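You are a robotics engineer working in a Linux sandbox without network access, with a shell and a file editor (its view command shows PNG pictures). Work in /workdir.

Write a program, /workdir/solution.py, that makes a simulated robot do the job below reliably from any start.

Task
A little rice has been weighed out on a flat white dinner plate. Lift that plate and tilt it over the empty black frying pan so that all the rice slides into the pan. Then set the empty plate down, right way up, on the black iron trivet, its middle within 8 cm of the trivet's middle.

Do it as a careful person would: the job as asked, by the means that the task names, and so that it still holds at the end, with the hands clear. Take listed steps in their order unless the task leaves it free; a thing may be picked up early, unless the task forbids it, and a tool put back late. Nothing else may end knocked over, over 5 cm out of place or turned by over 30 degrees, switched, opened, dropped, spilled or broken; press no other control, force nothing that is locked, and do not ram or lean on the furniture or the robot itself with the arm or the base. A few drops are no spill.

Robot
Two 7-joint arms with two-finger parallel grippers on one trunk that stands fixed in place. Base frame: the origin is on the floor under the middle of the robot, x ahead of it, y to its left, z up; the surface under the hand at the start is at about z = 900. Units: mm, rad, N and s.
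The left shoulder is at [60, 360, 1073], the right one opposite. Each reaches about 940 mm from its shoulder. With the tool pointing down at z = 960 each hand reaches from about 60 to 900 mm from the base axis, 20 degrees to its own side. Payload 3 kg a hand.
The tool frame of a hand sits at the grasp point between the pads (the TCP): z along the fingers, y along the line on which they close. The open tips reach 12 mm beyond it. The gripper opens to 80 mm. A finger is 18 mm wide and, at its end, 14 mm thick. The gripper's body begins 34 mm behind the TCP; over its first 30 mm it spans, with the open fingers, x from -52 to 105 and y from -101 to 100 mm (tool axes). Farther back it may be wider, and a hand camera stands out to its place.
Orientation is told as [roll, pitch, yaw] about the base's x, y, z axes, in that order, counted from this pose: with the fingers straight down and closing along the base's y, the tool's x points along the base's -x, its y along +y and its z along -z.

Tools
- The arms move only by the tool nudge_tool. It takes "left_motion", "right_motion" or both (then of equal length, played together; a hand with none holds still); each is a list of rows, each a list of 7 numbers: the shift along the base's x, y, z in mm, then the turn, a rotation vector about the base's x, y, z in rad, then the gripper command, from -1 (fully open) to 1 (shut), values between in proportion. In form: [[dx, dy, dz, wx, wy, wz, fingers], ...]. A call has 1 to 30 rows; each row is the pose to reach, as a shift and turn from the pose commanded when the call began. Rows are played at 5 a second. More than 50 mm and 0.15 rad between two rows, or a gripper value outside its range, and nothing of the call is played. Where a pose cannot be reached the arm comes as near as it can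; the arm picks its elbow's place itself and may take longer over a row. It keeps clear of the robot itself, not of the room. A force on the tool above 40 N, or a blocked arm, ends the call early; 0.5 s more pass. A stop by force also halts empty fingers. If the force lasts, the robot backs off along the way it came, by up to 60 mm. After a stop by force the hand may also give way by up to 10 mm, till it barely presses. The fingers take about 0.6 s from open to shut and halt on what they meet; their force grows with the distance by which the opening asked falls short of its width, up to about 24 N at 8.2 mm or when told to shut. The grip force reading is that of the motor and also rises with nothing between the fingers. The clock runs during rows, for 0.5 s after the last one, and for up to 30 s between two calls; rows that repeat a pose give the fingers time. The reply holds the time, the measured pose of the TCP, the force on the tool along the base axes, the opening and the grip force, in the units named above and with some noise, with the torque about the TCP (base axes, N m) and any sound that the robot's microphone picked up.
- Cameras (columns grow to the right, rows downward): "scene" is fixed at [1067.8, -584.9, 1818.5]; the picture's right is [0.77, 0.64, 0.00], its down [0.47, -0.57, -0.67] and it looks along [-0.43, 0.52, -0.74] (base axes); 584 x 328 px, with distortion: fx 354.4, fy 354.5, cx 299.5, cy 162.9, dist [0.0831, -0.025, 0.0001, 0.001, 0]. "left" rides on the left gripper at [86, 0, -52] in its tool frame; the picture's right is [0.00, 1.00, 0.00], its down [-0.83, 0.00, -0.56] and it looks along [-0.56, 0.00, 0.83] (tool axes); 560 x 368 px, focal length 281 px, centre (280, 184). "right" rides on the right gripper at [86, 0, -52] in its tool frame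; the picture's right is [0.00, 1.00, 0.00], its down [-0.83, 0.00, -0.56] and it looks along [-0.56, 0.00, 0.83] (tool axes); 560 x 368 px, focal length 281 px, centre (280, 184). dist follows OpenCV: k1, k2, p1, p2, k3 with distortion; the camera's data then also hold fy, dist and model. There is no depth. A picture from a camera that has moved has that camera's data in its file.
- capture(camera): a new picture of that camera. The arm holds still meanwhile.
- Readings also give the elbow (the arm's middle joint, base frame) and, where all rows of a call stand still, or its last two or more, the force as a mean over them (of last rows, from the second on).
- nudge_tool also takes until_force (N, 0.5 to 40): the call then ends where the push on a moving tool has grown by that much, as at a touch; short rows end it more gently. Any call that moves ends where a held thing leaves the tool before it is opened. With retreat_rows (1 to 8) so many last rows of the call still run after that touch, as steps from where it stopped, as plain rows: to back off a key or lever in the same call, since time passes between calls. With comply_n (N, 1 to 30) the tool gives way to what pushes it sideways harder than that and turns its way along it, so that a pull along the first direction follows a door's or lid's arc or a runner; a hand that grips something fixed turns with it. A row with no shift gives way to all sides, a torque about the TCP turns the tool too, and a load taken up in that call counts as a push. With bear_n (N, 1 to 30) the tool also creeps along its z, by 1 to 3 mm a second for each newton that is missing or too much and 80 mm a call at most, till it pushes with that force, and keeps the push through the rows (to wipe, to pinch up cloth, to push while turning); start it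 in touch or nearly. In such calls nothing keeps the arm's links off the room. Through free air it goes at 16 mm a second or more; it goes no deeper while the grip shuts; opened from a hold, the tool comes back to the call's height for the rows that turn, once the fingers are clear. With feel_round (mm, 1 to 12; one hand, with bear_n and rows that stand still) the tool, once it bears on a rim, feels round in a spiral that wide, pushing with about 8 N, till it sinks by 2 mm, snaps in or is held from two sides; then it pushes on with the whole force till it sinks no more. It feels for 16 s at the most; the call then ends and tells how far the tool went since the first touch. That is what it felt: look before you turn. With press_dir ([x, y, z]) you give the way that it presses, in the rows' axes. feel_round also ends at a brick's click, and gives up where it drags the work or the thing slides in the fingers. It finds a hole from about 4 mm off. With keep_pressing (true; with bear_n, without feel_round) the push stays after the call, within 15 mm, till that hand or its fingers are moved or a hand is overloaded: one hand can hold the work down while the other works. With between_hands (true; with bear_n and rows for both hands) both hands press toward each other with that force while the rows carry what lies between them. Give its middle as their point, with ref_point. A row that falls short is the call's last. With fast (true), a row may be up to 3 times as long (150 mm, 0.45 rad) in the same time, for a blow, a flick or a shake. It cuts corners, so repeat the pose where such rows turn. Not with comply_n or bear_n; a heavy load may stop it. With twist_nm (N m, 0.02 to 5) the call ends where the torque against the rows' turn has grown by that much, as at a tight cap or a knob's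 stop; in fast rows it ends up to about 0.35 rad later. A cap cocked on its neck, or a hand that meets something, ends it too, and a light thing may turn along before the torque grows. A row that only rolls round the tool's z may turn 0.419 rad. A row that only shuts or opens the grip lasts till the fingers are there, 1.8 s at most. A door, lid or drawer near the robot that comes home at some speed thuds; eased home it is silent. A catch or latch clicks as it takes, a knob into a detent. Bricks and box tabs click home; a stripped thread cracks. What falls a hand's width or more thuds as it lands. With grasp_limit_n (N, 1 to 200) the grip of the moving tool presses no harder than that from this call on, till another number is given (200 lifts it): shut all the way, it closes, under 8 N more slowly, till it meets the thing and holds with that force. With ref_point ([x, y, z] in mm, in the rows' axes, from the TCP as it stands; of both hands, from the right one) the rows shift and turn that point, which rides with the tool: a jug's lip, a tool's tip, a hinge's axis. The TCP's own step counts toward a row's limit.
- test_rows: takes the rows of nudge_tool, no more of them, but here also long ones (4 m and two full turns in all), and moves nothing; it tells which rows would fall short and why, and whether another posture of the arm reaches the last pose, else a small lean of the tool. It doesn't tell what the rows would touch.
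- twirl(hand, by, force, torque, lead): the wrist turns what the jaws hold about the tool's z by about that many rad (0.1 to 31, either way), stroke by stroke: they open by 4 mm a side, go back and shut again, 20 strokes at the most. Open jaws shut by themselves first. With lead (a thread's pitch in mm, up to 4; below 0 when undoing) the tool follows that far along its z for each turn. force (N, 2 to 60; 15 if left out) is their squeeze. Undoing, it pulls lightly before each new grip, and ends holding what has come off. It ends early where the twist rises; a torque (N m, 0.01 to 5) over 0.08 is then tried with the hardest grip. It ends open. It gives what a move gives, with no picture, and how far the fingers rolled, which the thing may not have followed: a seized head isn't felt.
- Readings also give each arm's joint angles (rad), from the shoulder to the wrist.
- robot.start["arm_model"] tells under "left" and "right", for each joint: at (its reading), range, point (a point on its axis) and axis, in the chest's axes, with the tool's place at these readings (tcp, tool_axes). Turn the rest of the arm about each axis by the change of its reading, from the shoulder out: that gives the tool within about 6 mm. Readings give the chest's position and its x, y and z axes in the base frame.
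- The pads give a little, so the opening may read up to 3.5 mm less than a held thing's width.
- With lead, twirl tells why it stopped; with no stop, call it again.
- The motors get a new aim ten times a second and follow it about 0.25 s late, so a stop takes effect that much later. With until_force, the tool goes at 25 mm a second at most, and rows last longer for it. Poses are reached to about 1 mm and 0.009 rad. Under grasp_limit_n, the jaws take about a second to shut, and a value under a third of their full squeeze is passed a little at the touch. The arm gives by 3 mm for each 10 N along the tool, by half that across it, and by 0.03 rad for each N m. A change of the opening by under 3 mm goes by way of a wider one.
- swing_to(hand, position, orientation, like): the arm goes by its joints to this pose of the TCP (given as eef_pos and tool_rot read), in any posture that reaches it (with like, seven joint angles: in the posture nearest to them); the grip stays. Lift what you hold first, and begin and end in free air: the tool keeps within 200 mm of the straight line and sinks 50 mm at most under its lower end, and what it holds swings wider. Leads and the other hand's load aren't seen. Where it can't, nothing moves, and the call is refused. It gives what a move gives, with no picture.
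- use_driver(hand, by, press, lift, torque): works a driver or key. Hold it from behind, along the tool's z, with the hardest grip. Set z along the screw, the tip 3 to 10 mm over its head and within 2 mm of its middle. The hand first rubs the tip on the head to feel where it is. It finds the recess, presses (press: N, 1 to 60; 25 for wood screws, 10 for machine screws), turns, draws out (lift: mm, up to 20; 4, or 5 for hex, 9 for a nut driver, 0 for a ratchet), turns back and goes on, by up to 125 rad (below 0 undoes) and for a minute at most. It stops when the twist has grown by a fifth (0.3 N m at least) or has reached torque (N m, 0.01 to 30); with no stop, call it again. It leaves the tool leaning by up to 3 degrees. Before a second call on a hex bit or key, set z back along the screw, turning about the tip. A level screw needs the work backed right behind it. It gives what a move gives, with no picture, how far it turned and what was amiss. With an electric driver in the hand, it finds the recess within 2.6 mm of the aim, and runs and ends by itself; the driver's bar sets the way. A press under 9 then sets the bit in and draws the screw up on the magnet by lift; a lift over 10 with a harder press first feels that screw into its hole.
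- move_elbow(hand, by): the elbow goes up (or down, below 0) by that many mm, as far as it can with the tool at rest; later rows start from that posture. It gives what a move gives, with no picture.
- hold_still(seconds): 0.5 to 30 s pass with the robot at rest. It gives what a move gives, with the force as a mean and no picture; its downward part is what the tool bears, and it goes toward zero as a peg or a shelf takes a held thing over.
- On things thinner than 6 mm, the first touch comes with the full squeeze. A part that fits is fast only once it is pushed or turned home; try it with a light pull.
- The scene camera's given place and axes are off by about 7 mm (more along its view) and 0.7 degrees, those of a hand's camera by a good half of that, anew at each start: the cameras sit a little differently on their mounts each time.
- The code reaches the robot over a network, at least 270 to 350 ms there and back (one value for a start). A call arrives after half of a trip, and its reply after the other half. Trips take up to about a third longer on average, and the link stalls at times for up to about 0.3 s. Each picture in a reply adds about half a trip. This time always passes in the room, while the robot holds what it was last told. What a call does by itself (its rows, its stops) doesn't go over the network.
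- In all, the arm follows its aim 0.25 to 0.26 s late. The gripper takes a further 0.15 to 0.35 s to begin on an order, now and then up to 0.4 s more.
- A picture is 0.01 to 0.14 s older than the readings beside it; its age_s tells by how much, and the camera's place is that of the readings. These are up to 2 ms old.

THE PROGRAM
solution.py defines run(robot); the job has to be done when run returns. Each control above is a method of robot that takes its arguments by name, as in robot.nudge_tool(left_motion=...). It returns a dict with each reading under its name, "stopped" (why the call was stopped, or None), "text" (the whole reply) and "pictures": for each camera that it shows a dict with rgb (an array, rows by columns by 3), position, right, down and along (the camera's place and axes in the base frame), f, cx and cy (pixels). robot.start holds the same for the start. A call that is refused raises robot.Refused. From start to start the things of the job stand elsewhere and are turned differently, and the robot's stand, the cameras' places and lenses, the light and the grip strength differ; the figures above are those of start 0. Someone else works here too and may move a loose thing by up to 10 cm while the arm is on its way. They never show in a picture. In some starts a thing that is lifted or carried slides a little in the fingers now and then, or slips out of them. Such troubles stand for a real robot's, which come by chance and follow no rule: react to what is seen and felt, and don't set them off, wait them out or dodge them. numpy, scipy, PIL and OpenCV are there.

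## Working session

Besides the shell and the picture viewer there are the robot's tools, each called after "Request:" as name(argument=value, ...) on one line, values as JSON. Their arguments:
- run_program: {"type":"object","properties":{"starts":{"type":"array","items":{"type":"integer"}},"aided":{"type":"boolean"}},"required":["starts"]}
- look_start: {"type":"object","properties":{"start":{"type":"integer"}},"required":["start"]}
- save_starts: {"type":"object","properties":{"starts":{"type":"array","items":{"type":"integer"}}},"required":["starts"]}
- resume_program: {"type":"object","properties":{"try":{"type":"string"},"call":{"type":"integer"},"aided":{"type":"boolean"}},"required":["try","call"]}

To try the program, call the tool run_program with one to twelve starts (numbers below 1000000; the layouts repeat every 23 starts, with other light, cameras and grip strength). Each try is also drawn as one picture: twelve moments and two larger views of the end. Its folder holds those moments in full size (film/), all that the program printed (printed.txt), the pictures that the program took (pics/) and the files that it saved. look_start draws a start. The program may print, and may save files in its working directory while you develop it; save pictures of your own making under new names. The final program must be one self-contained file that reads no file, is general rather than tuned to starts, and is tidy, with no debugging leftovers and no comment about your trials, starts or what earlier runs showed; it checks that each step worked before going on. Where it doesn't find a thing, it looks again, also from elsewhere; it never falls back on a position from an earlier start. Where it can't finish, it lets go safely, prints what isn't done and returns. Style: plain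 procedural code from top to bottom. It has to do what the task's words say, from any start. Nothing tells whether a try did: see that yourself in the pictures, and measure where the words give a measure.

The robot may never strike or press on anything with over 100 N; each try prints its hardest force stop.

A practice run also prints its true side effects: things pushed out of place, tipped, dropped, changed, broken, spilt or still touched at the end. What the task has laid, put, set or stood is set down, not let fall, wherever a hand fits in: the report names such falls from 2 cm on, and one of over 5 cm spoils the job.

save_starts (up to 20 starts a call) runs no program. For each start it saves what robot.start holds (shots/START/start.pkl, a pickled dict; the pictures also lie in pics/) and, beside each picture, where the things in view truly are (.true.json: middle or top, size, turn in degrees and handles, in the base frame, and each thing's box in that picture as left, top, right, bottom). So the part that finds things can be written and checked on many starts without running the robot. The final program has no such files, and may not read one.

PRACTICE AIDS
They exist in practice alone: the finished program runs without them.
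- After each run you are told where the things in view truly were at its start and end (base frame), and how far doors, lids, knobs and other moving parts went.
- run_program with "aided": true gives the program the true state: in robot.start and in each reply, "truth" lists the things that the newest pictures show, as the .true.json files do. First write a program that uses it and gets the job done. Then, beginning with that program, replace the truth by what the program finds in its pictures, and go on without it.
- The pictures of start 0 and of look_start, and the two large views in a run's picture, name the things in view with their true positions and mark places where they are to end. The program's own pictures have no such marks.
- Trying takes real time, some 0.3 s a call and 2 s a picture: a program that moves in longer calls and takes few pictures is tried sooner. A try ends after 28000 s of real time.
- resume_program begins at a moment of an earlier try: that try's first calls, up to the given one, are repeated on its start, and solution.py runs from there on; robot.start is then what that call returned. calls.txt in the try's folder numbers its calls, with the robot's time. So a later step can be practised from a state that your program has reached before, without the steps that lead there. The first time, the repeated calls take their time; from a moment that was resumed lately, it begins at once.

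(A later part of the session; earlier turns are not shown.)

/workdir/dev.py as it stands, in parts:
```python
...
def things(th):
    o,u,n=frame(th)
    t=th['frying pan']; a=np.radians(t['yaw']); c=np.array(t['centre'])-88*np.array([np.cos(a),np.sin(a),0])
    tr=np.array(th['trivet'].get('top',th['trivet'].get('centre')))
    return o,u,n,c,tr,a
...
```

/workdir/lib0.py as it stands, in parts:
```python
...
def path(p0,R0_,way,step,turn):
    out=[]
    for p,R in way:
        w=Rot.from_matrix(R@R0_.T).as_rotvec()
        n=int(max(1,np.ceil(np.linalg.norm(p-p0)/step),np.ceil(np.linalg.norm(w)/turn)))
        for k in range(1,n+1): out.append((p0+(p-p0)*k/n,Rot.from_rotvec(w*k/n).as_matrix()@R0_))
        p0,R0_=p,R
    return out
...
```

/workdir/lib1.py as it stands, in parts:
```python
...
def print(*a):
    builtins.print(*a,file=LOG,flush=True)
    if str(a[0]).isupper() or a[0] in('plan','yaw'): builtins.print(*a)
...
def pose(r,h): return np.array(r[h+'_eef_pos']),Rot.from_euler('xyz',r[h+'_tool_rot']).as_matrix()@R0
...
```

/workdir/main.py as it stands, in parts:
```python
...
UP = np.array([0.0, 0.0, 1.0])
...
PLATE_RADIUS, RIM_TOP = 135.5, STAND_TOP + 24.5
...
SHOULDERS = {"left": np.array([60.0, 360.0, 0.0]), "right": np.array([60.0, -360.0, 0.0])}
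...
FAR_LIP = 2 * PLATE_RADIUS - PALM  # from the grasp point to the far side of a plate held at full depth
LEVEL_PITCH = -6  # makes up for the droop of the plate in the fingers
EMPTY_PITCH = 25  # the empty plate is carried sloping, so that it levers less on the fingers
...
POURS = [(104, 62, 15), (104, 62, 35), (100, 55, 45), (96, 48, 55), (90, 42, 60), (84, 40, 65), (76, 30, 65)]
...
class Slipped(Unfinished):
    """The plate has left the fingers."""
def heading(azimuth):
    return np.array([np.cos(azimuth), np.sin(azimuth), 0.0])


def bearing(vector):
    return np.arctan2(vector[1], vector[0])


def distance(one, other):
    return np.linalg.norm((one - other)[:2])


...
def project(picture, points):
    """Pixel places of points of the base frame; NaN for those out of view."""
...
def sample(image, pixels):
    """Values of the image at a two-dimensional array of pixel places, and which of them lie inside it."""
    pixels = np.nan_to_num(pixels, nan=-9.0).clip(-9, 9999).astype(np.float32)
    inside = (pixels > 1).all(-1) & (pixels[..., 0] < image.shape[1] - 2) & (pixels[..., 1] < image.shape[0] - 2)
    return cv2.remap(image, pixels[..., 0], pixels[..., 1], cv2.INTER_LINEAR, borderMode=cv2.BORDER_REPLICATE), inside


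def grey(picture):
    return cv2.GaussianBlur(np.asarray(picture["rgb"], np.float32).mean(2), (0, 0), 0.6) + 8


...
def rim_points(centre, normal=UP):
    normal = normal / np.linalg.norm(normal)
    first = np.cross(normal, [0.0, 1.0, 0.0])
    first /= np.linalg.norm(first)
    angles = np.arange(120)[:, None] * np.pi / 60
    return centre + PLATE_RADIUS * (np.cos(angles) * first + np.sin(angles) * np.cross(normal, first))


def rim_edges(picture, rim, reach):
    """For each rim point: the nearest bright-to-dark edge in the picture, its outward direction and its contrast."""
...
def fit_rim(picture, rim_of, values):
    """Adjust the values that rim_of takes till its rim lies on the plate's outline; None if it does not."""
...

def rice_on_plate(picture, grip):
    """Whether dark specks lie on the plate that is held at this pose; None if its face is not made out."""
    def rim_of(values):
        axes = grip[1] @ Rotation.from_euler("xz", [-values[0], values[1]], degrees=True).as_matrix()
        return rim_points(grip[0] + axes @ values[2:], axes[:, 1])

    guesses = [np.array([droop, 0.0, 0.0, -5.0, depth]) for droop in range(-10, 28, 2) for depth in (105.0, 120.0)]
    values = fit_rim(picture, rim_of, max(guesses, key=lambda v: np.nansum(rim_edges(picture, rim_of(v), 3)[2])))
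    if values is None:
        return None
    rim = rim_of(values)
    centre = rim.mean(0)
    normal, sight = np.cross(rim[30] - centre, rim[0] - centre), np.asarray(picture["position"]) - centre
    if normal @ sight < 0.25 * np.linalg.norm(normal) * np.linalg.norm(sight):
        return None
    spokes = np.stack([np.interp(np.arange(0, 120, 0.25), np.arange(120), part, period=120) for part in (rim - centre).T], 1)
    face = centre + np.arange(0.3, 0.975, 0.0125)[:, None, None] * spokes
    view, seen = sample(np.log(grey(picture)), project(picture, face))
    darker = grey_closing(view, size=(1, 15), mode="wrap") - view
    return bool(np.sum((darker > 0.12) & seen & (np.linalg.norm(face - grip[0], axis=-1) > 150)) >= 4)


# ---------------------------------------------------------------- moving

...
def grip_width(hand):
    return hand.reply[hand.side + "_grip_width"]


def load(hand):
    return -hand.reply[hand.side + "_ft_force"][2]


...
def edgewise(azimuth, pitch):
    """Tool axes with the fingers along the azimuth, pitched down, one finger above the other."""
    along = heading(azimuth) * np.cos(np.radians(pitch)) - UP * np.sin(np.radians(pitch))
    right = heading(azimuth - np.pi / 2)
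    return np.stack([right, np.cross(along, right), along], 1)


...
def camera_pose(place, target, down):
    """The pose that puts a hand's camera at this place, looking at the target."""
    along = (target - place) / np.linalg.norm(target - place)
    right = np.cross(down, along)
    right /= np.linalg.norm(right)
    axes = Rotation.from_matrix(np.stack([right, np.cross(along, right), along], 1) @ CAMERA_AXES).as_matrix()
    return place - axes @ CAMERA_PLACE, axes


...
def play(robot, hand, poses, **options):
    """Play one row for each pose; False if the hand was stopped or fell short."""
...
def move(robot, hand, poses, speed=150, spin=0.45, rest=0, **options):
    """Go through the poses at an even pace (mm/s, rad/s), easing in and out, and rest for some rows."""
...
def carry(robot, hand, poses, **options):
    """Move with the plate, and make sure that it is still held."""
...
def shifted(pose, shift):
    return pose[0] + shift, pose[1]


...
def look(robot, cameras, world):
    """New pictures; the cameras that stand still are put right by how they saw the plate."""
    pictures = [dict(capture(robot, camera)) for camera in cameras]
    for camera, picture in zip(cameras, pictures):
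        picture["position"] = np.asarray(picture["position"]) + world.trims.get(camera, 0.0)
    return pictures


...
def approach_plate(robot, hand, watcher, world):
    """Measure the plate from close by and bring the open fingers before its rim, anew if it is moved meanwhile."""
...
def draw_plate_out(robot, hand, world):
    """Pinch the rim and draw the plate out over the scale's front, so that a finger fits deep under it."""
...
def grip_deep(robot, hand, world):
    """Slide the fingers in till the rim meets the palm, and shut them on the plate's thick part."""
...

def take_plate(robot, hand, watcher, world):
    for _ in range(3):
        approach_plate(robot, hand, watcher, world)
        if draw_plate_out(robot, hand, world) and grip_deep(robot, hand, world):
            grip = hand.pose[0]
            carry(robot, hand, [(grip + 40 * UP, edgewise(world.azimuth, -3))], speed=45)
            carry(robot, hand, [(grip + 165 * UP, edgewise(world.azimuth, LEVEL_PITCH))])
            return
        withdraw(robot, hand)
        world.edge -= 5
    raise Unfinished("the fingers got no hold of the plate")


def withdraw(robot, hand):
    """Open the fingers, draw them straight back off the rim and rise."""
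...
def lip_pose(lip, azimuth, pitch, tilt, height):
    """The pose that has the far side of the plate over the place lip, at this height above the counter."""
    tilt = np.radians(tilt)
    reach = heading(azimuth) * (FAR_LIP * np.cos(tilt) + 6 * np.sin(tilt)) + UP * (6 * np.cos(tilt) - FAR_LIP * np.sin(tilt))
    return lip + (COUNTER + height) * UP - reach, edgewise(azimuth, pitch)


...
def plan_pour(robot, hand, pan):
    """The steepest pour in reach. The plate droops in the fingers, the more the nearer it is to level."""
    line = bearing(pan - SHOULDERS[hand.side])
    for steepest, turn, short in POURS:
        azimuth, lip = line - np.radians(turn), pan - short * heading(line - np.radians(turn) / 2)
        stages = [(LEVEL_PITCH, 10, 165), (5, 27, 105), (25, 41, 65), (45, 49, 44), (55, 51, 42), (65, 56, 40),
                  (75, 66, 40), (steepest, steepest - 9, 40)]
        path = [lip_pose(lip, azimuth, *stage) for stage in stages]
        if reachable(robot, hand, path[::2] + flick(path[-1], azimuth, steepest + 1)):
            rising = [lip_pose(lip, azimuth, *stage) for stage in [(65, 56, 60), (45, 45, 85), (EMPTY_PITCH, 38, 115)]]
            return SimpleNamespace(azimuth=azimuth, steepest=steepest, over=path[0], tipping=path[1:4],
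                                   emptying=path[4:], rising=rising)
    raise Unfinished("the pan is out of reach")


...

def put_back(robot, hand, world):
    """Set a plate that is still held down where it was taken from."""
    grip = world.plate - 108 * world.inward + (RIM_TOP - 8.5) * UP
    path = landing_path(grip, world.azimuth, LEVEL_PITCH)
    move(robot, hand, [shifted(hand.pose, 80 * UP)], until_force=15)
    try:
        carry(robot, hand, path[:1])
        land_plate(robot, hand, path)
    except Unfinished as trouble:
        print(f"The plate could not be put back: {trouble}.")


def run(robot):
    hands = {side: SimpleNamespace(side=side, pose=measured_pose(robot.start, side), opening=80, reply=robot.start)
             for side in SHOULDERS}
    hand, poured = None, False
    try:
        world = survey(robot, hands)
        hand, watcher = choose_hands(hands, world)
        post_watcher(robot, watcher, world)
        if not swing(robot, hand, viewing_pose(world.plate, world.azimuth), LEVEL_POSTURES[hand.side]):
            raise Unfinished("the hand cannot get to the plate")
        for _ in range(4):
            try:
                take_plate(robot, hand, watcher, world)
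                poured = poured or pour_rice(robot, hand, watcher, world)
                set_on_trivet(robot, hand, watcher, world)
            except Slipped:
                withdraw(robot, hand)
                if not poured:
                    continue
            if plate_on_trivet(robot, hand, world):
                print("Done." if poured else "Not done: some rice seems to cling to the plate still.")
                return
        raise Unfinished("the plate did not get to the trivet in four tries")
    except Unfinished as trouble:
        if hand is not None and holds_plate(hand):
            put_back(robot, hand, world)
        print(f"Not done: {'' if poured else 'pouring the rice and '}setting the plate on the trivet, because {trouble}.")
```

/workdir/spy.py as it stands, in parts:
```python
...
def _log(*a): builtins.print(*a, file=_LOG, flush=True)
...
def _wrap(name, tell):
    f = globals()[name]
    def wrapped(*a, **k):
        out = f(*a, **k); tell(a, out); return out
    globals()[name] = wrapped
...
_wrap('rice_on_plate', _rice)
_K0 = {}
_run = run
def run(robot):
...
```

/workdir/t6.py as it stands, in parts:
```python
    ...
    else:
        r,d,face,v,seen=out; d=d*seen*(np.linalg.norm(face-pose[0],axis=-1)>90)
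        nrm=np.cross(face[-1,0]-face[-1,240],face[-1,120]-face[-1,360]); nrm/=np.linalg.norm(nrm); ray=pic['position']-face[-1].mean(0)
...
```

```bash
cd /workdir && for s in 5 7 19; do echo == $s; grep -v "find " runs/017_start$s/log.txt | sed -n '9,200p' | cut -c1-150; done; python t6.py 'runs/017_*/rice*.pkl'
```

```text
== 5
  7 approach_plate   t 16.9 [427. 151. 951.] pit  12 Fz  0.6 T 0.01 w15.4 f  0 | tilt  0 dist 162.1 side  0
 10 draw_plate_out   t 20.6 [472. 150. 942.] pit  12 Fz  0.3 T 0.01 w15.4 f  0 | tilt  0 dist 116.6 side -0
 11 draw_plate_out   t 22.4 [472. 150. 942.] pit  12 Fz -0.8 T-0.04 w 2.3 f 27 | tilt  1 dist 116.8 side -0
 12 draw_plate_out   t 25.2 [413. 181. 943.] pit  12 Fz  0.4 T-0.08 w 2.3 f 27 | tilt  1 dist 117.2 side  0
 13 grip_deep        t 27.1 [413. 181. 943.] pit  12 Fz  0.0 T 0.04 w18.6 f  0 | tilt  0 dist 117.4 side  0
 14 grip_deep        t 28.5 [415. 181. 935.] pit   3 Fz -0.1 T-0.02 w18.6 f  0 | tilt  0 dist 114.8 side -0
 15 grip_deep        t 30.6 [431. 181. 933.] pit   3 Fz  0.0 T-0.01 w18.6 f  0 | tilt  0 dist  99.2 side -0
 16 grip_deep        t 33.2 [432. 180. 932.] pit   4 Fz -0.1 T-0.62 w 8.5 f 27 | tilt  4 dist 100.0 side -0
 17 take_plate       t 35.8 [432. 180. 974.] pit  -3 Fz -6.5 T-0.62 w 9.0 f 27 | tilt  9 dist 100.3 side -1
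 18 take_plate       t 38.5 [ 433.  181. 1098.] pit  -6 Fz -6.4 T-0.61 w 9.1 f 26 | tilt 11 dist 100.6 side  0
 20 go_over_pan      t 42.8 [ 520. -112. 1101.] pit  -6 Fz -6.6 T-0.65 w 9.5 f 27 | tilt 11 dist 100.3 side -1
 24 pour_rice        t 49.3 [ 559. -176. 1118.] pit  45 Fz -5.8 T-0.48 w 8.1 f 27 | tilt 37 dist 100.7 side -1
 25 pour_rice        t 55.4 [ 651. -324. 1178.] pit 104 Fz -6.1 T 0.02 w 5.5 f 27 | tilt 82 dist 100.8 side -1
 26 pour_rice        t 58.2 [ 653. -324. 1177.] pit 104 Fz -6.3 T-0.01 w 5.1 f 27 | tilt 84 dist 102.3 side -0
 27 pour_rice        t 62.7 [ 543. -150. 1156.] pit  25 Fz -6.8 T-0.59 w 6.3 f 27 | tilt 18 dist 103.3 side  0
      RICE True
 29 pour_rice        t 70.4 [ 652. -323. 1176.] pit 104 Fz -6.7 T 0.04 w 4.5 f 28 | tilt 86 dist 104.3 side -0
 30 pour_rice        t 71.6 [ 652. -323. 1176.] pit 104 Fz -5.6 T-0.02 w 4.5 f 26 | tilt 86 dist 104.3 side -0
 31 pour_rice        t 74.5 [ 651. -325. 1178.] pit 104 Fz -5.4 T 0.07 w 3.2 f 27 | tilt 91 dist 107.5 side  0
 32 pour_rice        t 78.9 [ 543. -150. 1156.] pit  25 Fz -5.7 T-0.57 w 5.1 f 27 | tilt 23 dist 108.6 side  0
      RICE True
 36 set_on_trivet    t 84.7 [ 478.  181. 1159.] pit  25 Fz -5.0 T-0.60 w 5.7 f 27 | tilt 24 dist 108.5 side -0
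      test: right hand would fall short: row 1, 2, 3, 4, 5, 6, 7 (row 1: the arm is stretched; short by 42.0 mm and 0.0 rad; no clear posture reaches 
      test: right hand would fall short: row 7 (row 7: the arm would meet the other arm; short by 12.0 mm and 0.0 rad; no clear posture reaches the la
      test: right hand would fall short: row 1, 2, 3, 4, 5, 6, 7 (row 1: the arm is stretched; short by 87.0 mm and 0.07 rad; no clear posture reaches
      LANDING 30 edge -141
 41 set_on_trivet    t 89.9 [ 488.  408. 1150.] pit  25 Fz -6.1 T-0.58 w 5.9 f 27 | tilt 25 dist 108.2 side  0
 45 land_plate       t 94.6 [ 452.  389. 1019.] pit   5 Fz -6.2 T-0.64 w 6.8 f 27 | tilt  9 dist 108.4 side  0
 46 land_plate       t 98.6 [434. 379. 947.] pit   7 Fz -4.7 T-0.43 w 4.8 f 27 | tilt  3 dist 109.4 side  0
 47 land_plate       t101.1 [434. 379. 938.] pit   8 Fz -2.8 T-0.54 w 3.5 f 27 | tilt  0 dist 109.6 side  0 stopped in row 8 (right hand): the force o
 48 land_plate       t102.3 [434. 379. 938.] pit   8 Fz -4.3 T-0.46 w 3.5 f 27 | tilt  0 dist 109.7 side  0
 49 land_plate       t103.8 [434. 379. 938.] pit   8 Fz -2.8 T-0.47 w 3.5 f 27 | tilt  0 dist 109.7 side  0 stopped in row 3 (right hand): the force o
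 50 land_plate       t105.1 [434. 379. 938.] pit   8 Fz -3.0 T-0.49 w 3.5 f 27 | tilt  0 dist 109.8 side  0
 51 land_plate       t106.6 [434. 378. 938.] pit   8 Fz -2.5 T-0.49 w 3.5 f 27 | tilt  0 dist 109.8 side  0 stopped in row 3 (right hand): the force o
 52 land_plate       t107.8 [434. 378. 938.] pit   8 Fz -2.2 T-0.46 w 3.5 f 27 | tilt  0 dist 109.9 side  0
 53 withdraw         t110.4 [434. 378. 937.] pit   8 Fz -0.1 T 0.00 w18.5 f  0 | tilt  0 dist 111.1 side  0
 54 withdraw         t112.7 [392. 354. 946.] pit   8 Fz -0.1 T 0.03 w18.5 f  0 | tilt  0 dist 159.9 side -1
      test: right hand would fall short: row 1 (row 1: the arm would meet the other arm; short by 18.0 mm and 0.0 rad; no clear posture reaches the la
 56 withdraw         t119.7 [392. 209. 957.] pit   8 Fz  0.5 T-0.04 w18.5 f  0 | tilt  0 dist 264.6 side-126
 57 withdraw         t121.8 [ 379.  202. 1057.] pit   8 Fz -0.3 T-0.02 w18.5 f  0 | tilt  0 dist 303.6 side-126
 58 plate_on_trivet  t124.6 [ 408.  259. 1190.] pit  45 Fz -0.5 T 0.02 w79.6 f  0 | tilt  0 dist 335.5 side-91
      standing [528.3 432.4   0. ] err[-1.7 -0.6]
== 7
  7 approach_plate   t 17.3 [589. 187. 953.] pit  12 Fz  0.2 T-0.02 w16.1 f  0 | tilt  0 dist 155.9 side -2
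 10 draw_plate_out   t 20.8 [621. 157. 942.] pit  12 Fz -0.8 T 0.01 w16.0 f  0 | tilt  0 dist 111.3 side -1
 11 draw_plate_out   t 22.5 [620. 157. 942.] pit  12 Fz  0.9 T-0.04 w 3.1 f 24 | tilt  1 dist 111.2 side -1
 12 draw_plate_out   t 24.9 [601. 216. 942.] pit  12 Fz -0.4 T-0.02 w 3.1 f 24 | tilt  1 dist 111.4 side -0
 13 grip_deep        t 26.7 [601. 216. 943.] pit  12 Fz -0.3 T-0.02 w18.0 f  0 | tilt  0 dist 111.5 side -0
 14 grip_deep        t 28.1 [602. 215. 935.] pit   3 Fz  0.0 T 0.01 w18.0 f  0 | tilt  0 dist 109.5 side  1
 15 grip_deep        t 30.3 [614. 205. 934.] pit   3 Fz -1.3 T-0.01 w18.0 f  0 | tilt  0 dist 100.9 side  1 stopped in row 6 (left hand): the force on
 16 grip_deep        t 32.1 [612. 205. 933.] pit   4 Fz  0.6 T-0.53 w 8.2 f 25 | tilt  3 dist 101.4 side -0
 17 take_plate       t 34.7 [614. 204. 974.] pit  -3 Fz -6.4 T-0.69 w10.1 f 24 | tilt  8 dist 108.1 side  1
 18 take_plate       t 37.4 [ 614.  204. 1097.] pit  -6 Fz -5.7 T-0.71 w10.1 f 24 | tilt  5 dist 107.9 side  0
      test: left hand would fall short: row 5, 6 (row 5: the arm is stretched; short by 119.0 mm and 0.401 rad; no clear posture reaches the last pose
      test: left hand would fall short: row 5, 6 (row 5: the arm is stretched; short by 96.0 mm and 0.314 rad; no clear posture reaches the last pose 
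      test: left hand would fall short: row 5, 6 (row 5: the arm is stretched; short by 61.0 mm and 0.192 rad; no clear posture reaches the last pose 
      test: left hand would fall short: row 5, 6 (row 5: the arm is stretched; short by 29.0 mm and 0.087 rad; no clear posture reaches the last pose 
 24 go_over_pan      t 42.8 [ 507.  -52. 1100.] pit  -6 Fz -5.6 T-0.65 w13.7 f 23 | tilt 14 dist 109.7 side -3
 26 pour_rice        t 47.3 [ 490. -124. 1119.] pit  45 Fz -5.4 T-0.47 w 5.5 f 24 | tilt 43 dist 109.6 side -2
 27 pour_rice        t 52.2 [ 466. -239. 1173.] pit  90 Fz -5.0 T-0.06 w 3.2 f 24 | tilt 81 dist 110.2 side -1
 28 pour_rice        t 55.1 [ 467. -238. 1172.] pit  90 Fz -6.0 T-0.08 w 2.8 f 24 | tilt 81 dist 112.9 side -2
 29 pour_rice        t 59.1 [ 497.  -93. 1156.] pit  25 Fz -5.6 T-0.57 w 6.5 f 24 | tilt 28 dist 113.3 side -2
      RICE False
 33 set_on_trivet    t 64.6 [ 647.  171. 1159.] pit  25 Fz -6.4 T-0.47 w 8.5 f 24 | tilt 34 dist 117.6 side -4
      LANDING -45 edge -133
 35 set_on_trivet    t 69.1 [ 863.  343. 1149.] pit  25 Fz -5.7 T-0.52 w 8.5 f 24 | tilt 34 dist 117.9 side -4
 39 land_plate       t 73.6 [ 836.  370. 1019.] pit   5 Fz -6.5 T-0.66 w 9.2 f 24 | tilt 18 dist 122.0 side -2
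 40 land_plate       t 77.4 [821. 384. 948.] pit   7 Fz -4.5 T-0.41 w 3.2 f 24 | tilt  2 dist 123.3 side -3
 41 land_plate       t 79.5 [821. 385. 941.] pit   7 Fz -2.3 T-0.42 w 2.4 f 25 | tilt  0 dist 123.4 side -2 stopped in row 7 (left hand): the force on
 42 land_plate       t 80.7 [821. 384. 941.] pit   7 Fz -4.4 T-0.45 w 2.2 f 24 | tilt  0 dist 122.9 side -2
 43 land_plate       t 82.1 [821. 384. 941.] pit   7 Fz -2.0 T-0.46 w 2.0 f 24 | tilt  0 dist 122.9 side -2 stopped in row 3 (left hand): the force on
 44 land_plate       t 83.4 [821. 384. 941.] pit   7 Fz -3.4 T-0.42 w 2.0 f 24 | tilt  0 dist 122.9 side -2
 45 land_plate       t 84.8 [821. 384. 941.] pit   8 Fz -2.2 T-0.43 w 1.9 f 24 | tilt  0 dist 123.0 side -2 stopped in row 3 (left hand): the force on
 46 land_plate       t 86.0 [821. 384. 941.] pit   8 Fz -2.4 T-0.44 w 1.9 f 24 | tilt  0 dist 122.9 side -2
 47 withdraw         t 88.4 [821. 384. 940.] pit   8 Fz  0.1 T 0.01 w18.0 f  0 | tilt  0 dist 123.1 side -2
 48 withdraw         t 90.6 [786. 419. 947.] pit   8 Fz  0.4 T-0.01 w18.0 f  0 | tilt  0 dist 172.9 side -2
 50 withdraw         t 92.9 [ 776.  430. 1048.] pit   8 Fz -0.5 T-0.04 w18.0 f  0 | tilt  0 dist 221.1 side -2
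 51 plate_on_trivet  t 95.7 [ 699.  380. 1189.] pit  45 Fz -0.6 T-0.00 w80.2 f  0 | tilt  0 dist 343.3 side-91
      standing [912.3 295.9   0. ] err[ 3.3 -3.1]
== 19
  7 approach_plate   t 17.5 [556. 224. 952.] pit  12 Fz -0.2 T-0.03 w15.9 f  0 | tilt  0 dist 153.8 side  1
 10 draw_plate_out   t 21.4 [587. 192. 943.] pit  12 Fz -0.1 T 0.02 w15.9 f  0 | tilt  0 dist 108.7 side  0
 11 draw_plate_out   t 23.1 [587. 192. 942.] pit  12 Fz -0.3 T 0.01 w 3.1 f 39 | tilt  1 dist 110.3 side  0
 12 draw_plate_out   t 25.9 [566. 255. 942.] pit  12 Fz  0.1 T 0.00 w 3.1 f 39 | tilt  1 dist 110.1 side  0
 13 grip_deep        t 27.8 [566. 255. 943.] pit  12 Fz  0.2 T 0.01 w18.1 f  0 | tilt  0 dist 110.3 side -0
 14 grip_deep        t 29.4 [568. 254. 935.] pit   3 Fz -0.2 T-0.01 w18.1 f  0 | tilt  0 dist 107.8 side  1
 15 grip_deep        t 31.4 [575. 247. 934.] pit   3 Fz  0.9 T-0.01 w18.1 f  0 | tilt  0 dist 100.8 side  1 stopped in row 5 (left hand): the force on
 16 grip_deep        t 34.1 [574. 246. 934.] pit   4 Fz -0.3 T-0.64 w 6.3 f 39 | tilt  7 dist 101.5 side  1
 17 take_plate       t 36.8 [574. 246. 975.] pit  -3 Fz -6.0 T-0.62 w 6.3 f 39 | tilt 14 dist 101.7 side  1
 18 take_plate       t 40.4 [ 574.  247. 1099.] pit  -6 Fz -5.9 T-0.62 w 6.4 f 39 | tilt 17 dist 101.9 side  1
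 20 go_over_pan      t 45.4 [ 568.   27. 1101.] pit  -6 Fz -6.7 T-0.62 w 6.9 f 39 | tilt 16 dist 101.8 side  1
 23 go_over_pan      t 48.4 [ 580.   36. 1101.] pit  -6 Fz -6.0 T-0.65 w 6.9 f 39 | tilt 16 dist 101.7 side  2
 25 pour_rice        t 53.1 [ 550.  -32. 1120.] pit  45 Fz -6.7 T-0.49 w 6.9 f 39 | tilt 35 dist 102.1 side  2
 26 pour_rice        t 59.4 [ 478. -191. 1177.] pit 104 Fz -6.4 T-0.05 w 5.0 f 39 | tilt 83 dist 101.1 side  2
 27 pour_rice        t 62.4 [ 479. -191. 1177.] pit 104 Fz -7.5 T-0.04 w 5.0 f 38 | tilt 83 dist 101.5 side -0
 28 pour_rice        t 66.9 [ 562.   -4. 1156.] pit  25 Fz -6.1 T-0.55 w 6.7 f 38 | tilt 17 dist 102.2 side  0
      RICE False
 32 set_on_trivet    t 73.5 [ 610.  210. 1160.] pit  25 Fz -6.0 T-0.60 w 4.0 f 39 | tilt 17 dist 106.3 side  1
      LANDING -45 edge -134
 34 set_on_trivet    t 77.6 [ 830.  403. 1149.] pit  25 Fz -6.0 T-0.59 w 4.0 f 38 | tilt 17 dist 106.7 side  1
 38 land_plate       t 82.8 [ 801.  431. 1020.] pit   5 Fz -6.0 T-0.65 w 3.5 f 39 | tilt  3 dist 107.2 side  1
 39 land_plate       t 86.7 [788. 445. 949.] pit   7 Fz -5.2 T-0.65 w 3.5 f 39 | tilt  1 dist 107.4 side  0
 40 land_plate       t 89.4 [787. 446. 937.] pit   8 Fz -3.3 T-0.55 w 3.5 f 39 | tilt  1 dist 107.4 side  1 stopped in row 8 (left hand): the force on
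 41 land_plate       t 90.8 [787. 446. 937.] pit   8 Fz -3.3 T-0.54 w 3.5 f 39 | tilt  1 dist 107.4 side  1
 42 land_plate       t 92.3 [787. 446. 937.] pit   8 Fz -2.3 T-0.54 w 3.5 f 39 | tilt  1 dist 107.4 side  1 stopped in row 3 (left hand): the force on
 43 land_plate       t 93.7 [787. 446. 937.] pit   8 Fz -2.7 T-0.53 w 3.5 f 39 | tilt  1 dist 107.4 side  1
 44 land_plate       t 95.1 [787. 446. 937.] pit   7 Fz -2.1 T-0.54 w 3.5 f 39 | tilt  1 dist 107.4 side  1 stopped in row 3 (left hand): the force on
 45 land_plate       t 96.4 [787. 446. 937.] pit   8 Fz -3.5 T-0.54 w 3.5 f 39 | tilt  0 dist 107.3 side  0
 46 withdraw         t 98.1 [787. 446. 937.] pit   8 Fz -0.1 T-0.02 w18.5 f  0 | tilt  0 dist 107.3 side  1
 47 withdraw         t100.5 [752. 481. 946.] pit   8 Fz -0.1 T-0.01 w18.5 f  0 | tilt  0 dist 157.7 side  1
 49 withdraw         t103.1 [ 742.  491. 1046.] pit   8 Fz -1.3 T-0.01 w18.5 f  0 | tilt  0 dist 206.8 side  0
 50 plate_on_trivet  t106.1 [ 667.  441. 1189.] pit  46 Fz  0.5 T 0.00 w79.9 f  0 | tilt  0 dist 332.6 side-89
      standing [865.6 365.4   0. ] err[ 3.6 -3.6]
runs/017_start16/rice_028_right.pkl False 0.04 0 0 cos-0.74 [ -3.  -0.   1.  -4. 118.]
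runs/017_start19/rice_029_right.pkl False 0.16 8 3 cos-0.67 [ -8.  -0.  -4. -10. 109.]
runs/017_start5/rice_028_left.pkl True 1.10 318 227 cos-0.32 [ -8.  -1.   7.   8. 145.]
runs/017_start5/rice_033_left.pkl True 0.91 250 184 cos-0.25 [ -3.  -0.   6.   4. 141.]
runs/017_start7/rice_030_right.pkl False 0.14 8 1 cos-0.81 [  2.   0.  -2.  -7. 117.]
```

```bash
cd /workdir && ls runs/017_start17/film runs/015_start16/film; cat > t8.py <<'E'
from main import *
import dev
np.set_printoptions(precision=0,suppress=True,linewidth=200)
for i in range(23):
    s,th=dev.load(i); o,u,n,pan,tr,a=dev.things(th); pan=pan*[1,1,0]
    side='right' if i==5 else 'left'
    line=bearing(pan-SHOULDERS[side]); out=[]
    for steep,turn,short in (POURS[0],POURS[4]):
        az=line-np.radians(turn); lip=pan-short*heading(line-np.radians(turn)/2)
        p,_=lip_pose(lip,az,-6,10,165); g=o-156*n+28*u
        best=[1e9,1e9]
        for t in np.linspace(0,1,11):
            q=g+(p*[1,1,0]-g)*t; A=bearing(n)+t*(az-bearing(n))
            for back in (34,70,120):
                b=q-back*heading(A)
                best[0]=min(best[0],distance(b,pan)-141)
                best[1]=min(best[1],min(distance(b,pan+k*heading(a)) for k in range(141,330,10)))
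        out.append(np.array(best))
    print(i,'pan u,n',np.array([(pan-o)@u,(pan-o)@n]),'handle rel inward',round((np.degrees(a-bearing(n))+180)%360-180),'body-pan/handle',*out, th['frying pan'].get('size'))
E
python t8.py
```

```text
runs/015_start16/film:
00_0s.png
01_8s.png
02_8s.png
03_12s.png
04_17s.png
05_17s.png
06_24s.png
07_24s.png
08_29s.png
09_36s.png
10_36s.png
11_41s.png

runs/017_start17/film:
00_0s.png
01_6s.png
02_17s.png
03_17s.png
04_25s.png
05_37s.png
06_43s.png
07_53s.png
08_58s.png
09_61s.png
10_68s.png
11_69s.png
0 pan u,n [-340.   82.] handle rel inward 0 body-pan/handle [140. 359.] [184. 436.] [456.0, 280.0, 86.0]
1 pan u,n [-340.   55.] handle rel inward 5 body-pan/handle [140. 351.] [184. 429.] [456.0, 280.0, 86.0]
2 pan u,n [-412.   71.] handle rel inward -18 body-pan/handle [140. 379.] [184. 450.] [456.0, 280.0, 86.0]
3 pan u,n [-320.   74.] handle rel inward -91 body-pan/handle [140. 414.] [184. 434.] [456.0, 280.0, 86.0]
4 pan u,n [-384.  144.] handle rel inward 179 body-pan/handle [140. 267.] [184. 239.] [456.0, 280.0, 86.0]
5 pan u,n [-468.   63.] handle rel inward -6 body-pan/handle [140. 387.] [184. 454.] [456.0, 280.0, 86.0]
6 pan u,n [-340.   82.] handle rel inward 0 body-pan/handle [140. 359.] [184. 436.] [456.0, 280.0, 86.0]
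7 pan u,n [-460.  122.] handle rel inward -172 body-pan/handle [140. 300.] [184. 285.] [456.0, 280.0, 86.0]
8 pan u,n [-409.   63.] handle rel inward 13 body-pan/handle [140. 331.] [184. 414.] [456.0, 280.0, 86.0]
9 pan u,n [-340.   82.] handle rel inward 0 body-pan/handle [140. 359.] [184. 436.] [456.0, 280.0, 86.0]
10 pan u,n [-340.   82.] handle rel inward 0 body-pan/handle [140. 367.] [184. 441.] [456.0, 280.0, 86.0]
11 pan u,n [-355.  -13.] handle rel inward -21 body-pan/handle [140. 388.] [184. 455.] [456.0, 280.0, 86.0]
12 pan u,n [-327.   27.] handle rel inward -85 body-pan/handle [140. 420.] [184. 447.] [456.0, 280.0, 86.0]
13 pan u,n [-414.   49.] handle rel inward -17 body-pan/handle [140. 377.] [184. 448.] [456.0, 280.0, 86.0]
14 pan u,n [-388.   56.] handle rel inward 12 body-pan/handle [140. 328.] [184. 411.] [456.0, 280.0, 86.0]
15 pan u,n [-334.  -13.] handle rel inward -82 body-pan/handle [140. 420.] [184. 447.] [456.0, 280.0, 86.0]
16 pan u,n [-340.   82.] handle rel inward 0 body-pan/handle [140. 367.] [184. 441.] [456.0, 280.0, 86.0]
17 pan u,n [-340.   81.] handle rel inward 0 body-pan/handle [140. 360.] [184. 436.] [456.0, 280.0, 86.0]
18 pan u,n [-339.   15.] handle rel inward -94 body-pan/handle [140. 413.] [184. 432.] [456.0, 280.0, 86.0]
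19 pan u,n [-340.   82.] handle rel inward 0 body-pan/handle [140. 359.] [184. 436.] [456.0, 280.0, 86.0]
20 pan u,n [-430.   89.] handle rel inward 2 body-pan/handle [140. 344.] [184. 424.] [456.0, 280.0, 86.0]
21 pan u,n [-412.   36.] handle rel inward 14 body-pan/handle [140. 329.] [184. 412.] [456.0, 280.0, 86.0]
22 pan u,n [-347.   42.] handle rel inward -12 body-pan/handle [140. 385.] [184. 453.] [456.0, 280.0, 86.0]
```

```bash
cd /workdir && python - <<'E'
from PIL import Image
W=Image.new('RGB',(1600,1000))
for j,f in enumerate(['runs/017_start17/film/05_37s.png','runs/017_start17/film/06_43s.png','runs/015_start16/film/10_36s.png','runs/015_start16/film/11_41s.png']):
    im=Image.open(f); print(im.size); w,h=im.size
    W.paste(im.crop((int(w*.45),int(h*.3),int(w*.85),int(h*.3)+int(w*.25))).resize((800,500),Image.BICUBIC),(800*(j%2),500*(j//2)))
W.save('m0.png')
E
cat runs/015_start16/printed.txt | tail -5
```

```text
(640, 400)
(640, 400)
(640, 400)
(640, 400)
Not done: pouring the rice into the pan and setting the plate on the trivet, because the plate slipped out of the fingers.
```

View /workdir/m0.png

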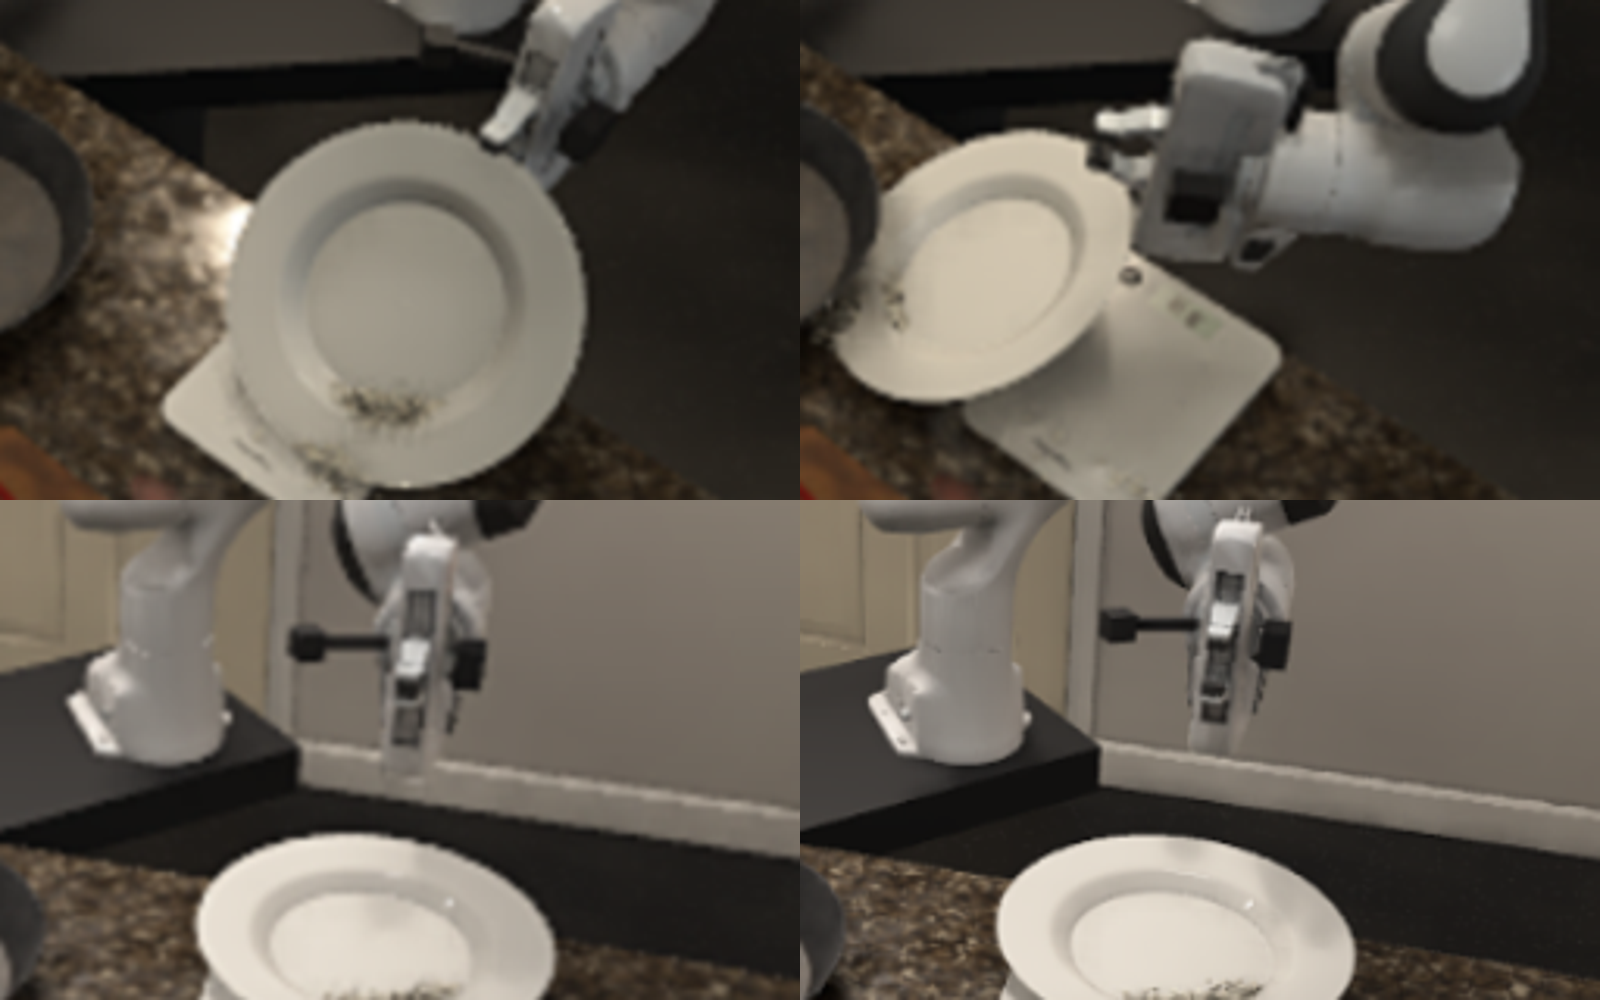

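```bash
cd /workdir && python - <<'E'
s=open('main.py').read()
def rep(a,b):
    global s
    assert s.count(a)==1,a
    s=s.replace(a,b)
a=s.index('def rice_on_plate'); b=s.index('# ---------------------------------------------------------------- moving')
s=s[:a]+'''def held_plate(picture, grip):
    """The rim of the plate that is held at this pose; None if it is not made out."""
    def rim_of(values):
        axes = grip[1] @ Rotation.from_euler("xz", [-values[0], values[1]], degrees=True).as_matrix()
        return rim_points(grip[0] + axes @ values[2:], -axes[:, 1])

    guesses = [np.array([droop, 0.0, 0.0, -5.0, depth]) for droop in range(-10, 46, 2) for depth in (105.0, 118.0, 131.0)]
    values = fit_rim(picture, rim_of, max(guesses, key=lambda v: np.nansum(rim_edges(picture, rim_of(v), 3)[2])))
    return None if values is None else rim_of(values)


def facing(rim):
    """The way that the plate's face looks."""
    centre = rim.mean(0)
    return unit(np.cross(rim[0] - centre, rim[30] - centre))


def rice_on_plate(picture, grip):
    """Whether dark specks lie on the far quarter of the held plate; None if its face is not made out."""
    rim = held_plate(picture, grip)
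    if rim is None or facing(rim) @ unit(np.asarray(picture["position"]) - rim.mean(0)) < 0.25:
        return None
    centre = rim.mean(0)
    spokes = np.stack([np.interp(np.arange(0, 120, 0.25), np.arange(120), part, period=120) for part in (rim - centre).T], 1)
    face = centre + np.arange(0.3, 0.975, 0.0125)[:, None, None] * spokes
    view, seen = sample(np.log(grey(picture)), project(picture, face))
    darker = grey_closing(view, size=(1, 15), mode="wrap") - view
    return bool(np.sum((darker > 0.12) & seen & (spokes @ unit(centre - grip[0]) > 0.7 * PLATE_RADIUS)) >= 4)


'''+s[b:]
rep('''def distance(one, other):''','''def unit(vector):
    return vector / np.linalg.norm(vector)


def distance(one, other):''')
rep('''    normal = normal / np.linalg.norm(normal)
    first = np.cross(normal, [0.0, 1.0, 0.0])
    first /= np.linalg.norm(first)
''','''    first = unit(np.cross(normal, [0.0, 1.0, 0.0]))
''')
rep('''    along = (target - place) / np.linalg.norm(target - place)
    right = np.cross(down, along)
    right /= np.linalg.norm(right)
''','''    along = unit(target - place)
    right = unit(np.cross(down, along))
''')
rep('''LEVEL_PITCH = -6 ''','''LIFT = 108.0  # just enough for the gripper's body to pass over the scale, and the plate over the pan's rim
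LEVEL_PITCH = -6 ''')
rep('''def take_plate(robot, hand, watcher, world):
    for _ in range(3):
        approach_plate(robot, hand, watcher, world)
        if draw_plate_out(robot, hand, world) and grip_deep(robot, hand, world):
            grip = hand.pose[0]
            carry(robot, hand, [(grip + 40 * UP, edgewise(world.azimuth, -3))], speed=45)
            carry(robot, hand, [(grip + 165 * UP, edgewise(world.azimuth, LEVEL_PITCH))])
            return
''','''def lower_back(robot, hand, world):
    """Bring the plate down to where it was taken from."""
    low = world.plate - 115 * world.inward + (RIM_TOP - 3) * UP, edgewise(world.azimuth, 8)
    if move(robot, hand, [shifted(low, 30 * UP)], speed=70):
        move(robot, hand, [low], speed=20, until_force=8)


def lift_plate(robot, hand, watcher, world):
    """Lift the plate, and make sure that it is still deep in the fingers and has not sagged."""
    grip = hand.pose[0]
    carry(robot, hand, [(grip + 40 * UP, edgewise(world.azimuth, -3))], speed=45)
    carry(robot, hand, [(grip + LIFT * UP, edgewise(world.azimuth, LEVEL_PITCH))], speed=80)
    rim = held_plate(look(robot, [watcher.side], world)[0], hand.pose)
    sagged = rim is not None and facing(rim) @ world.inward > np.sin(np.radians(21))
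    play(robot, hand, [hand.pose] * 3)
    if sagged or load(hand) < 4.5 or not 2.2 < grip_width(hand) < 15:
        if grip_width(hand) > 0.8:
            lower_back(robot, hand, world)
        raise Slipped("the plate slid in the fingers")


def take_plate(robot, hand, watcher, world):
    for _ in range(3):
        approach_plate(robot, hand, watcher, world)
        if draw_plate_out(robot, hand, world) and grip_deep(robot, hand, world):
            lift_plate(robot, hand, watcher, world)
            return
''')
rep("stages = [(LEVEL_PITCH, 10, 165), ","stages = [(LEVEL_PITCH, 10, LIFT), ")
rep('''        for _ in range(3):
            move(robot, hand, path[5:], speed=10, until_force=5)
            play(robot, hand, [hand.pose] * 2)
            if load(hand) < 2.5:
''','''        for _ in range(3):
            move(robot, hand, path[5:], speed=10, until_force=5)
            play(robot, hand, [hand.pose] * 3)
            if load(hand) < 3.5:
''')
a=s.index('def put_back'); b=s.index('def run(robot)')
s=s[:a]+'''def put_back(robot, hand, world):
    """Set a plate that is still held down where it was taken from."""
    above = world.plate - 115 * world.inward + (RIM_TOP + 170) * UP, edgewise(world.azimuth, 5)
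    move(robot, hand, [shifted(hand.pose, 80 * UP)], until_force=15)
    if move(robot, hand, [above]):
        lower_back(robot, hand, world)
    if load(hand) < 4.5:
        withdraw(robot, hand)
    else:
        print("The plate could not be put back and is still held.")


'''+s[b:]
open('main.py','w').write(s)
p=open('spy.py').read()
p=p.replace("_K0 = {}\n","""def _held(a, o):
    pickle.dump((dict(a[0]), a[1]), open(f'held_{a[0]["tag"]}.pkl', 'wb'))
    _log('      HELD', None if o is None else (round(np.degrees(np.arcsin(facing(o) @ heading(bearing(a[1][1][:, 0]) + np.pi / 2)))), round(np.linalg.norm(o.mean(0) - a[1][0]))))
_wrap('held_plate', _held)
_wrap('lower_back', lambda a, o: builtins.print('LOWERED BACK', end='; '))
_wrap('approach_plate', lambda a, o: builtins.print('approach', end='; '))
_K0 = {}
""")
open('spy.py','w').write(p)
t=open('t6.py').read()
t=t.replace("return (\\1),darker,face,values,seen","return (\\1),darker,face,facing(rim)*10,seen&(spokes@unit(centre-grip[0])>0.7*PLATE_RADIUS)").replace("d=d*seen*(np.linalg.norm(face-pose[0],axis=-1)>90)","d=d*seen")
open('t6.py','w').write(t)
E
python t6.py 'runs/01[4567]_*/rice*.pkl'; cat main.py spy.py > solution.py
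```

```text
runs/014_start13/rice_030_right.pkl False 0.05 0 0 cos0.61 [-1. -1. 10.]
runs/014_start14/rice_027_right.pkl False 0.07 0 0 cos0.33 [ 0.  1. 10.]
runs/015_start15/rice_027_right.pkl False 0.05 0 0 cos0.57 [-0. -1. 10.]
runs/015_start18/rice_036_right.pkl None
runs/015_start20/rice_040_right.pkl True 0.30 42 24 cos0.27 [ 1.  1. 10.]
runs/015_start30/rice_048_right.pkl None
runs/016_start1/rice_027_right.pkl False 0.01 0 0 cos0.85 [-2. -5.  9.]
runs/016_start28/rice_033_left.pkl False 0.12 28 0 cos0.35 [ 2. -2. 10.]
runs/016_start28/rice_038_left.pkl False 0.11 6 0 cos0.34 [ 2. -2. 10.]
runs/016_start28/rice_043_left.pkl False 0.12 41 1 cos0.36 [ 2. -2. 10.]
runs/016_start30/rice_037_right.pkl False 0.05 0 0 cos0.67 [-1. -3. 10.]
runs/017_start16/rice_028_right.pkl False 0.02 0 0 cos0.74 [-1. -4.  9.]
runs/017_start19/rice_029_right.pkl False 0.05 0 0 cos0.67 [-1. -3. 10.]
runs/017_start5/rice_028_left.pkl False 0.13 28 1 cos0.32 [ 2. -2. 10.]
runs/017_start5/rice_033_left.pkl False 0.13 35 1 cos0.25 [ 2. -3.  9.]
runs/017_start7/rice_030_right.pkl False 0.06 0 0 cos0.81 [-1. -4.  9.]
```

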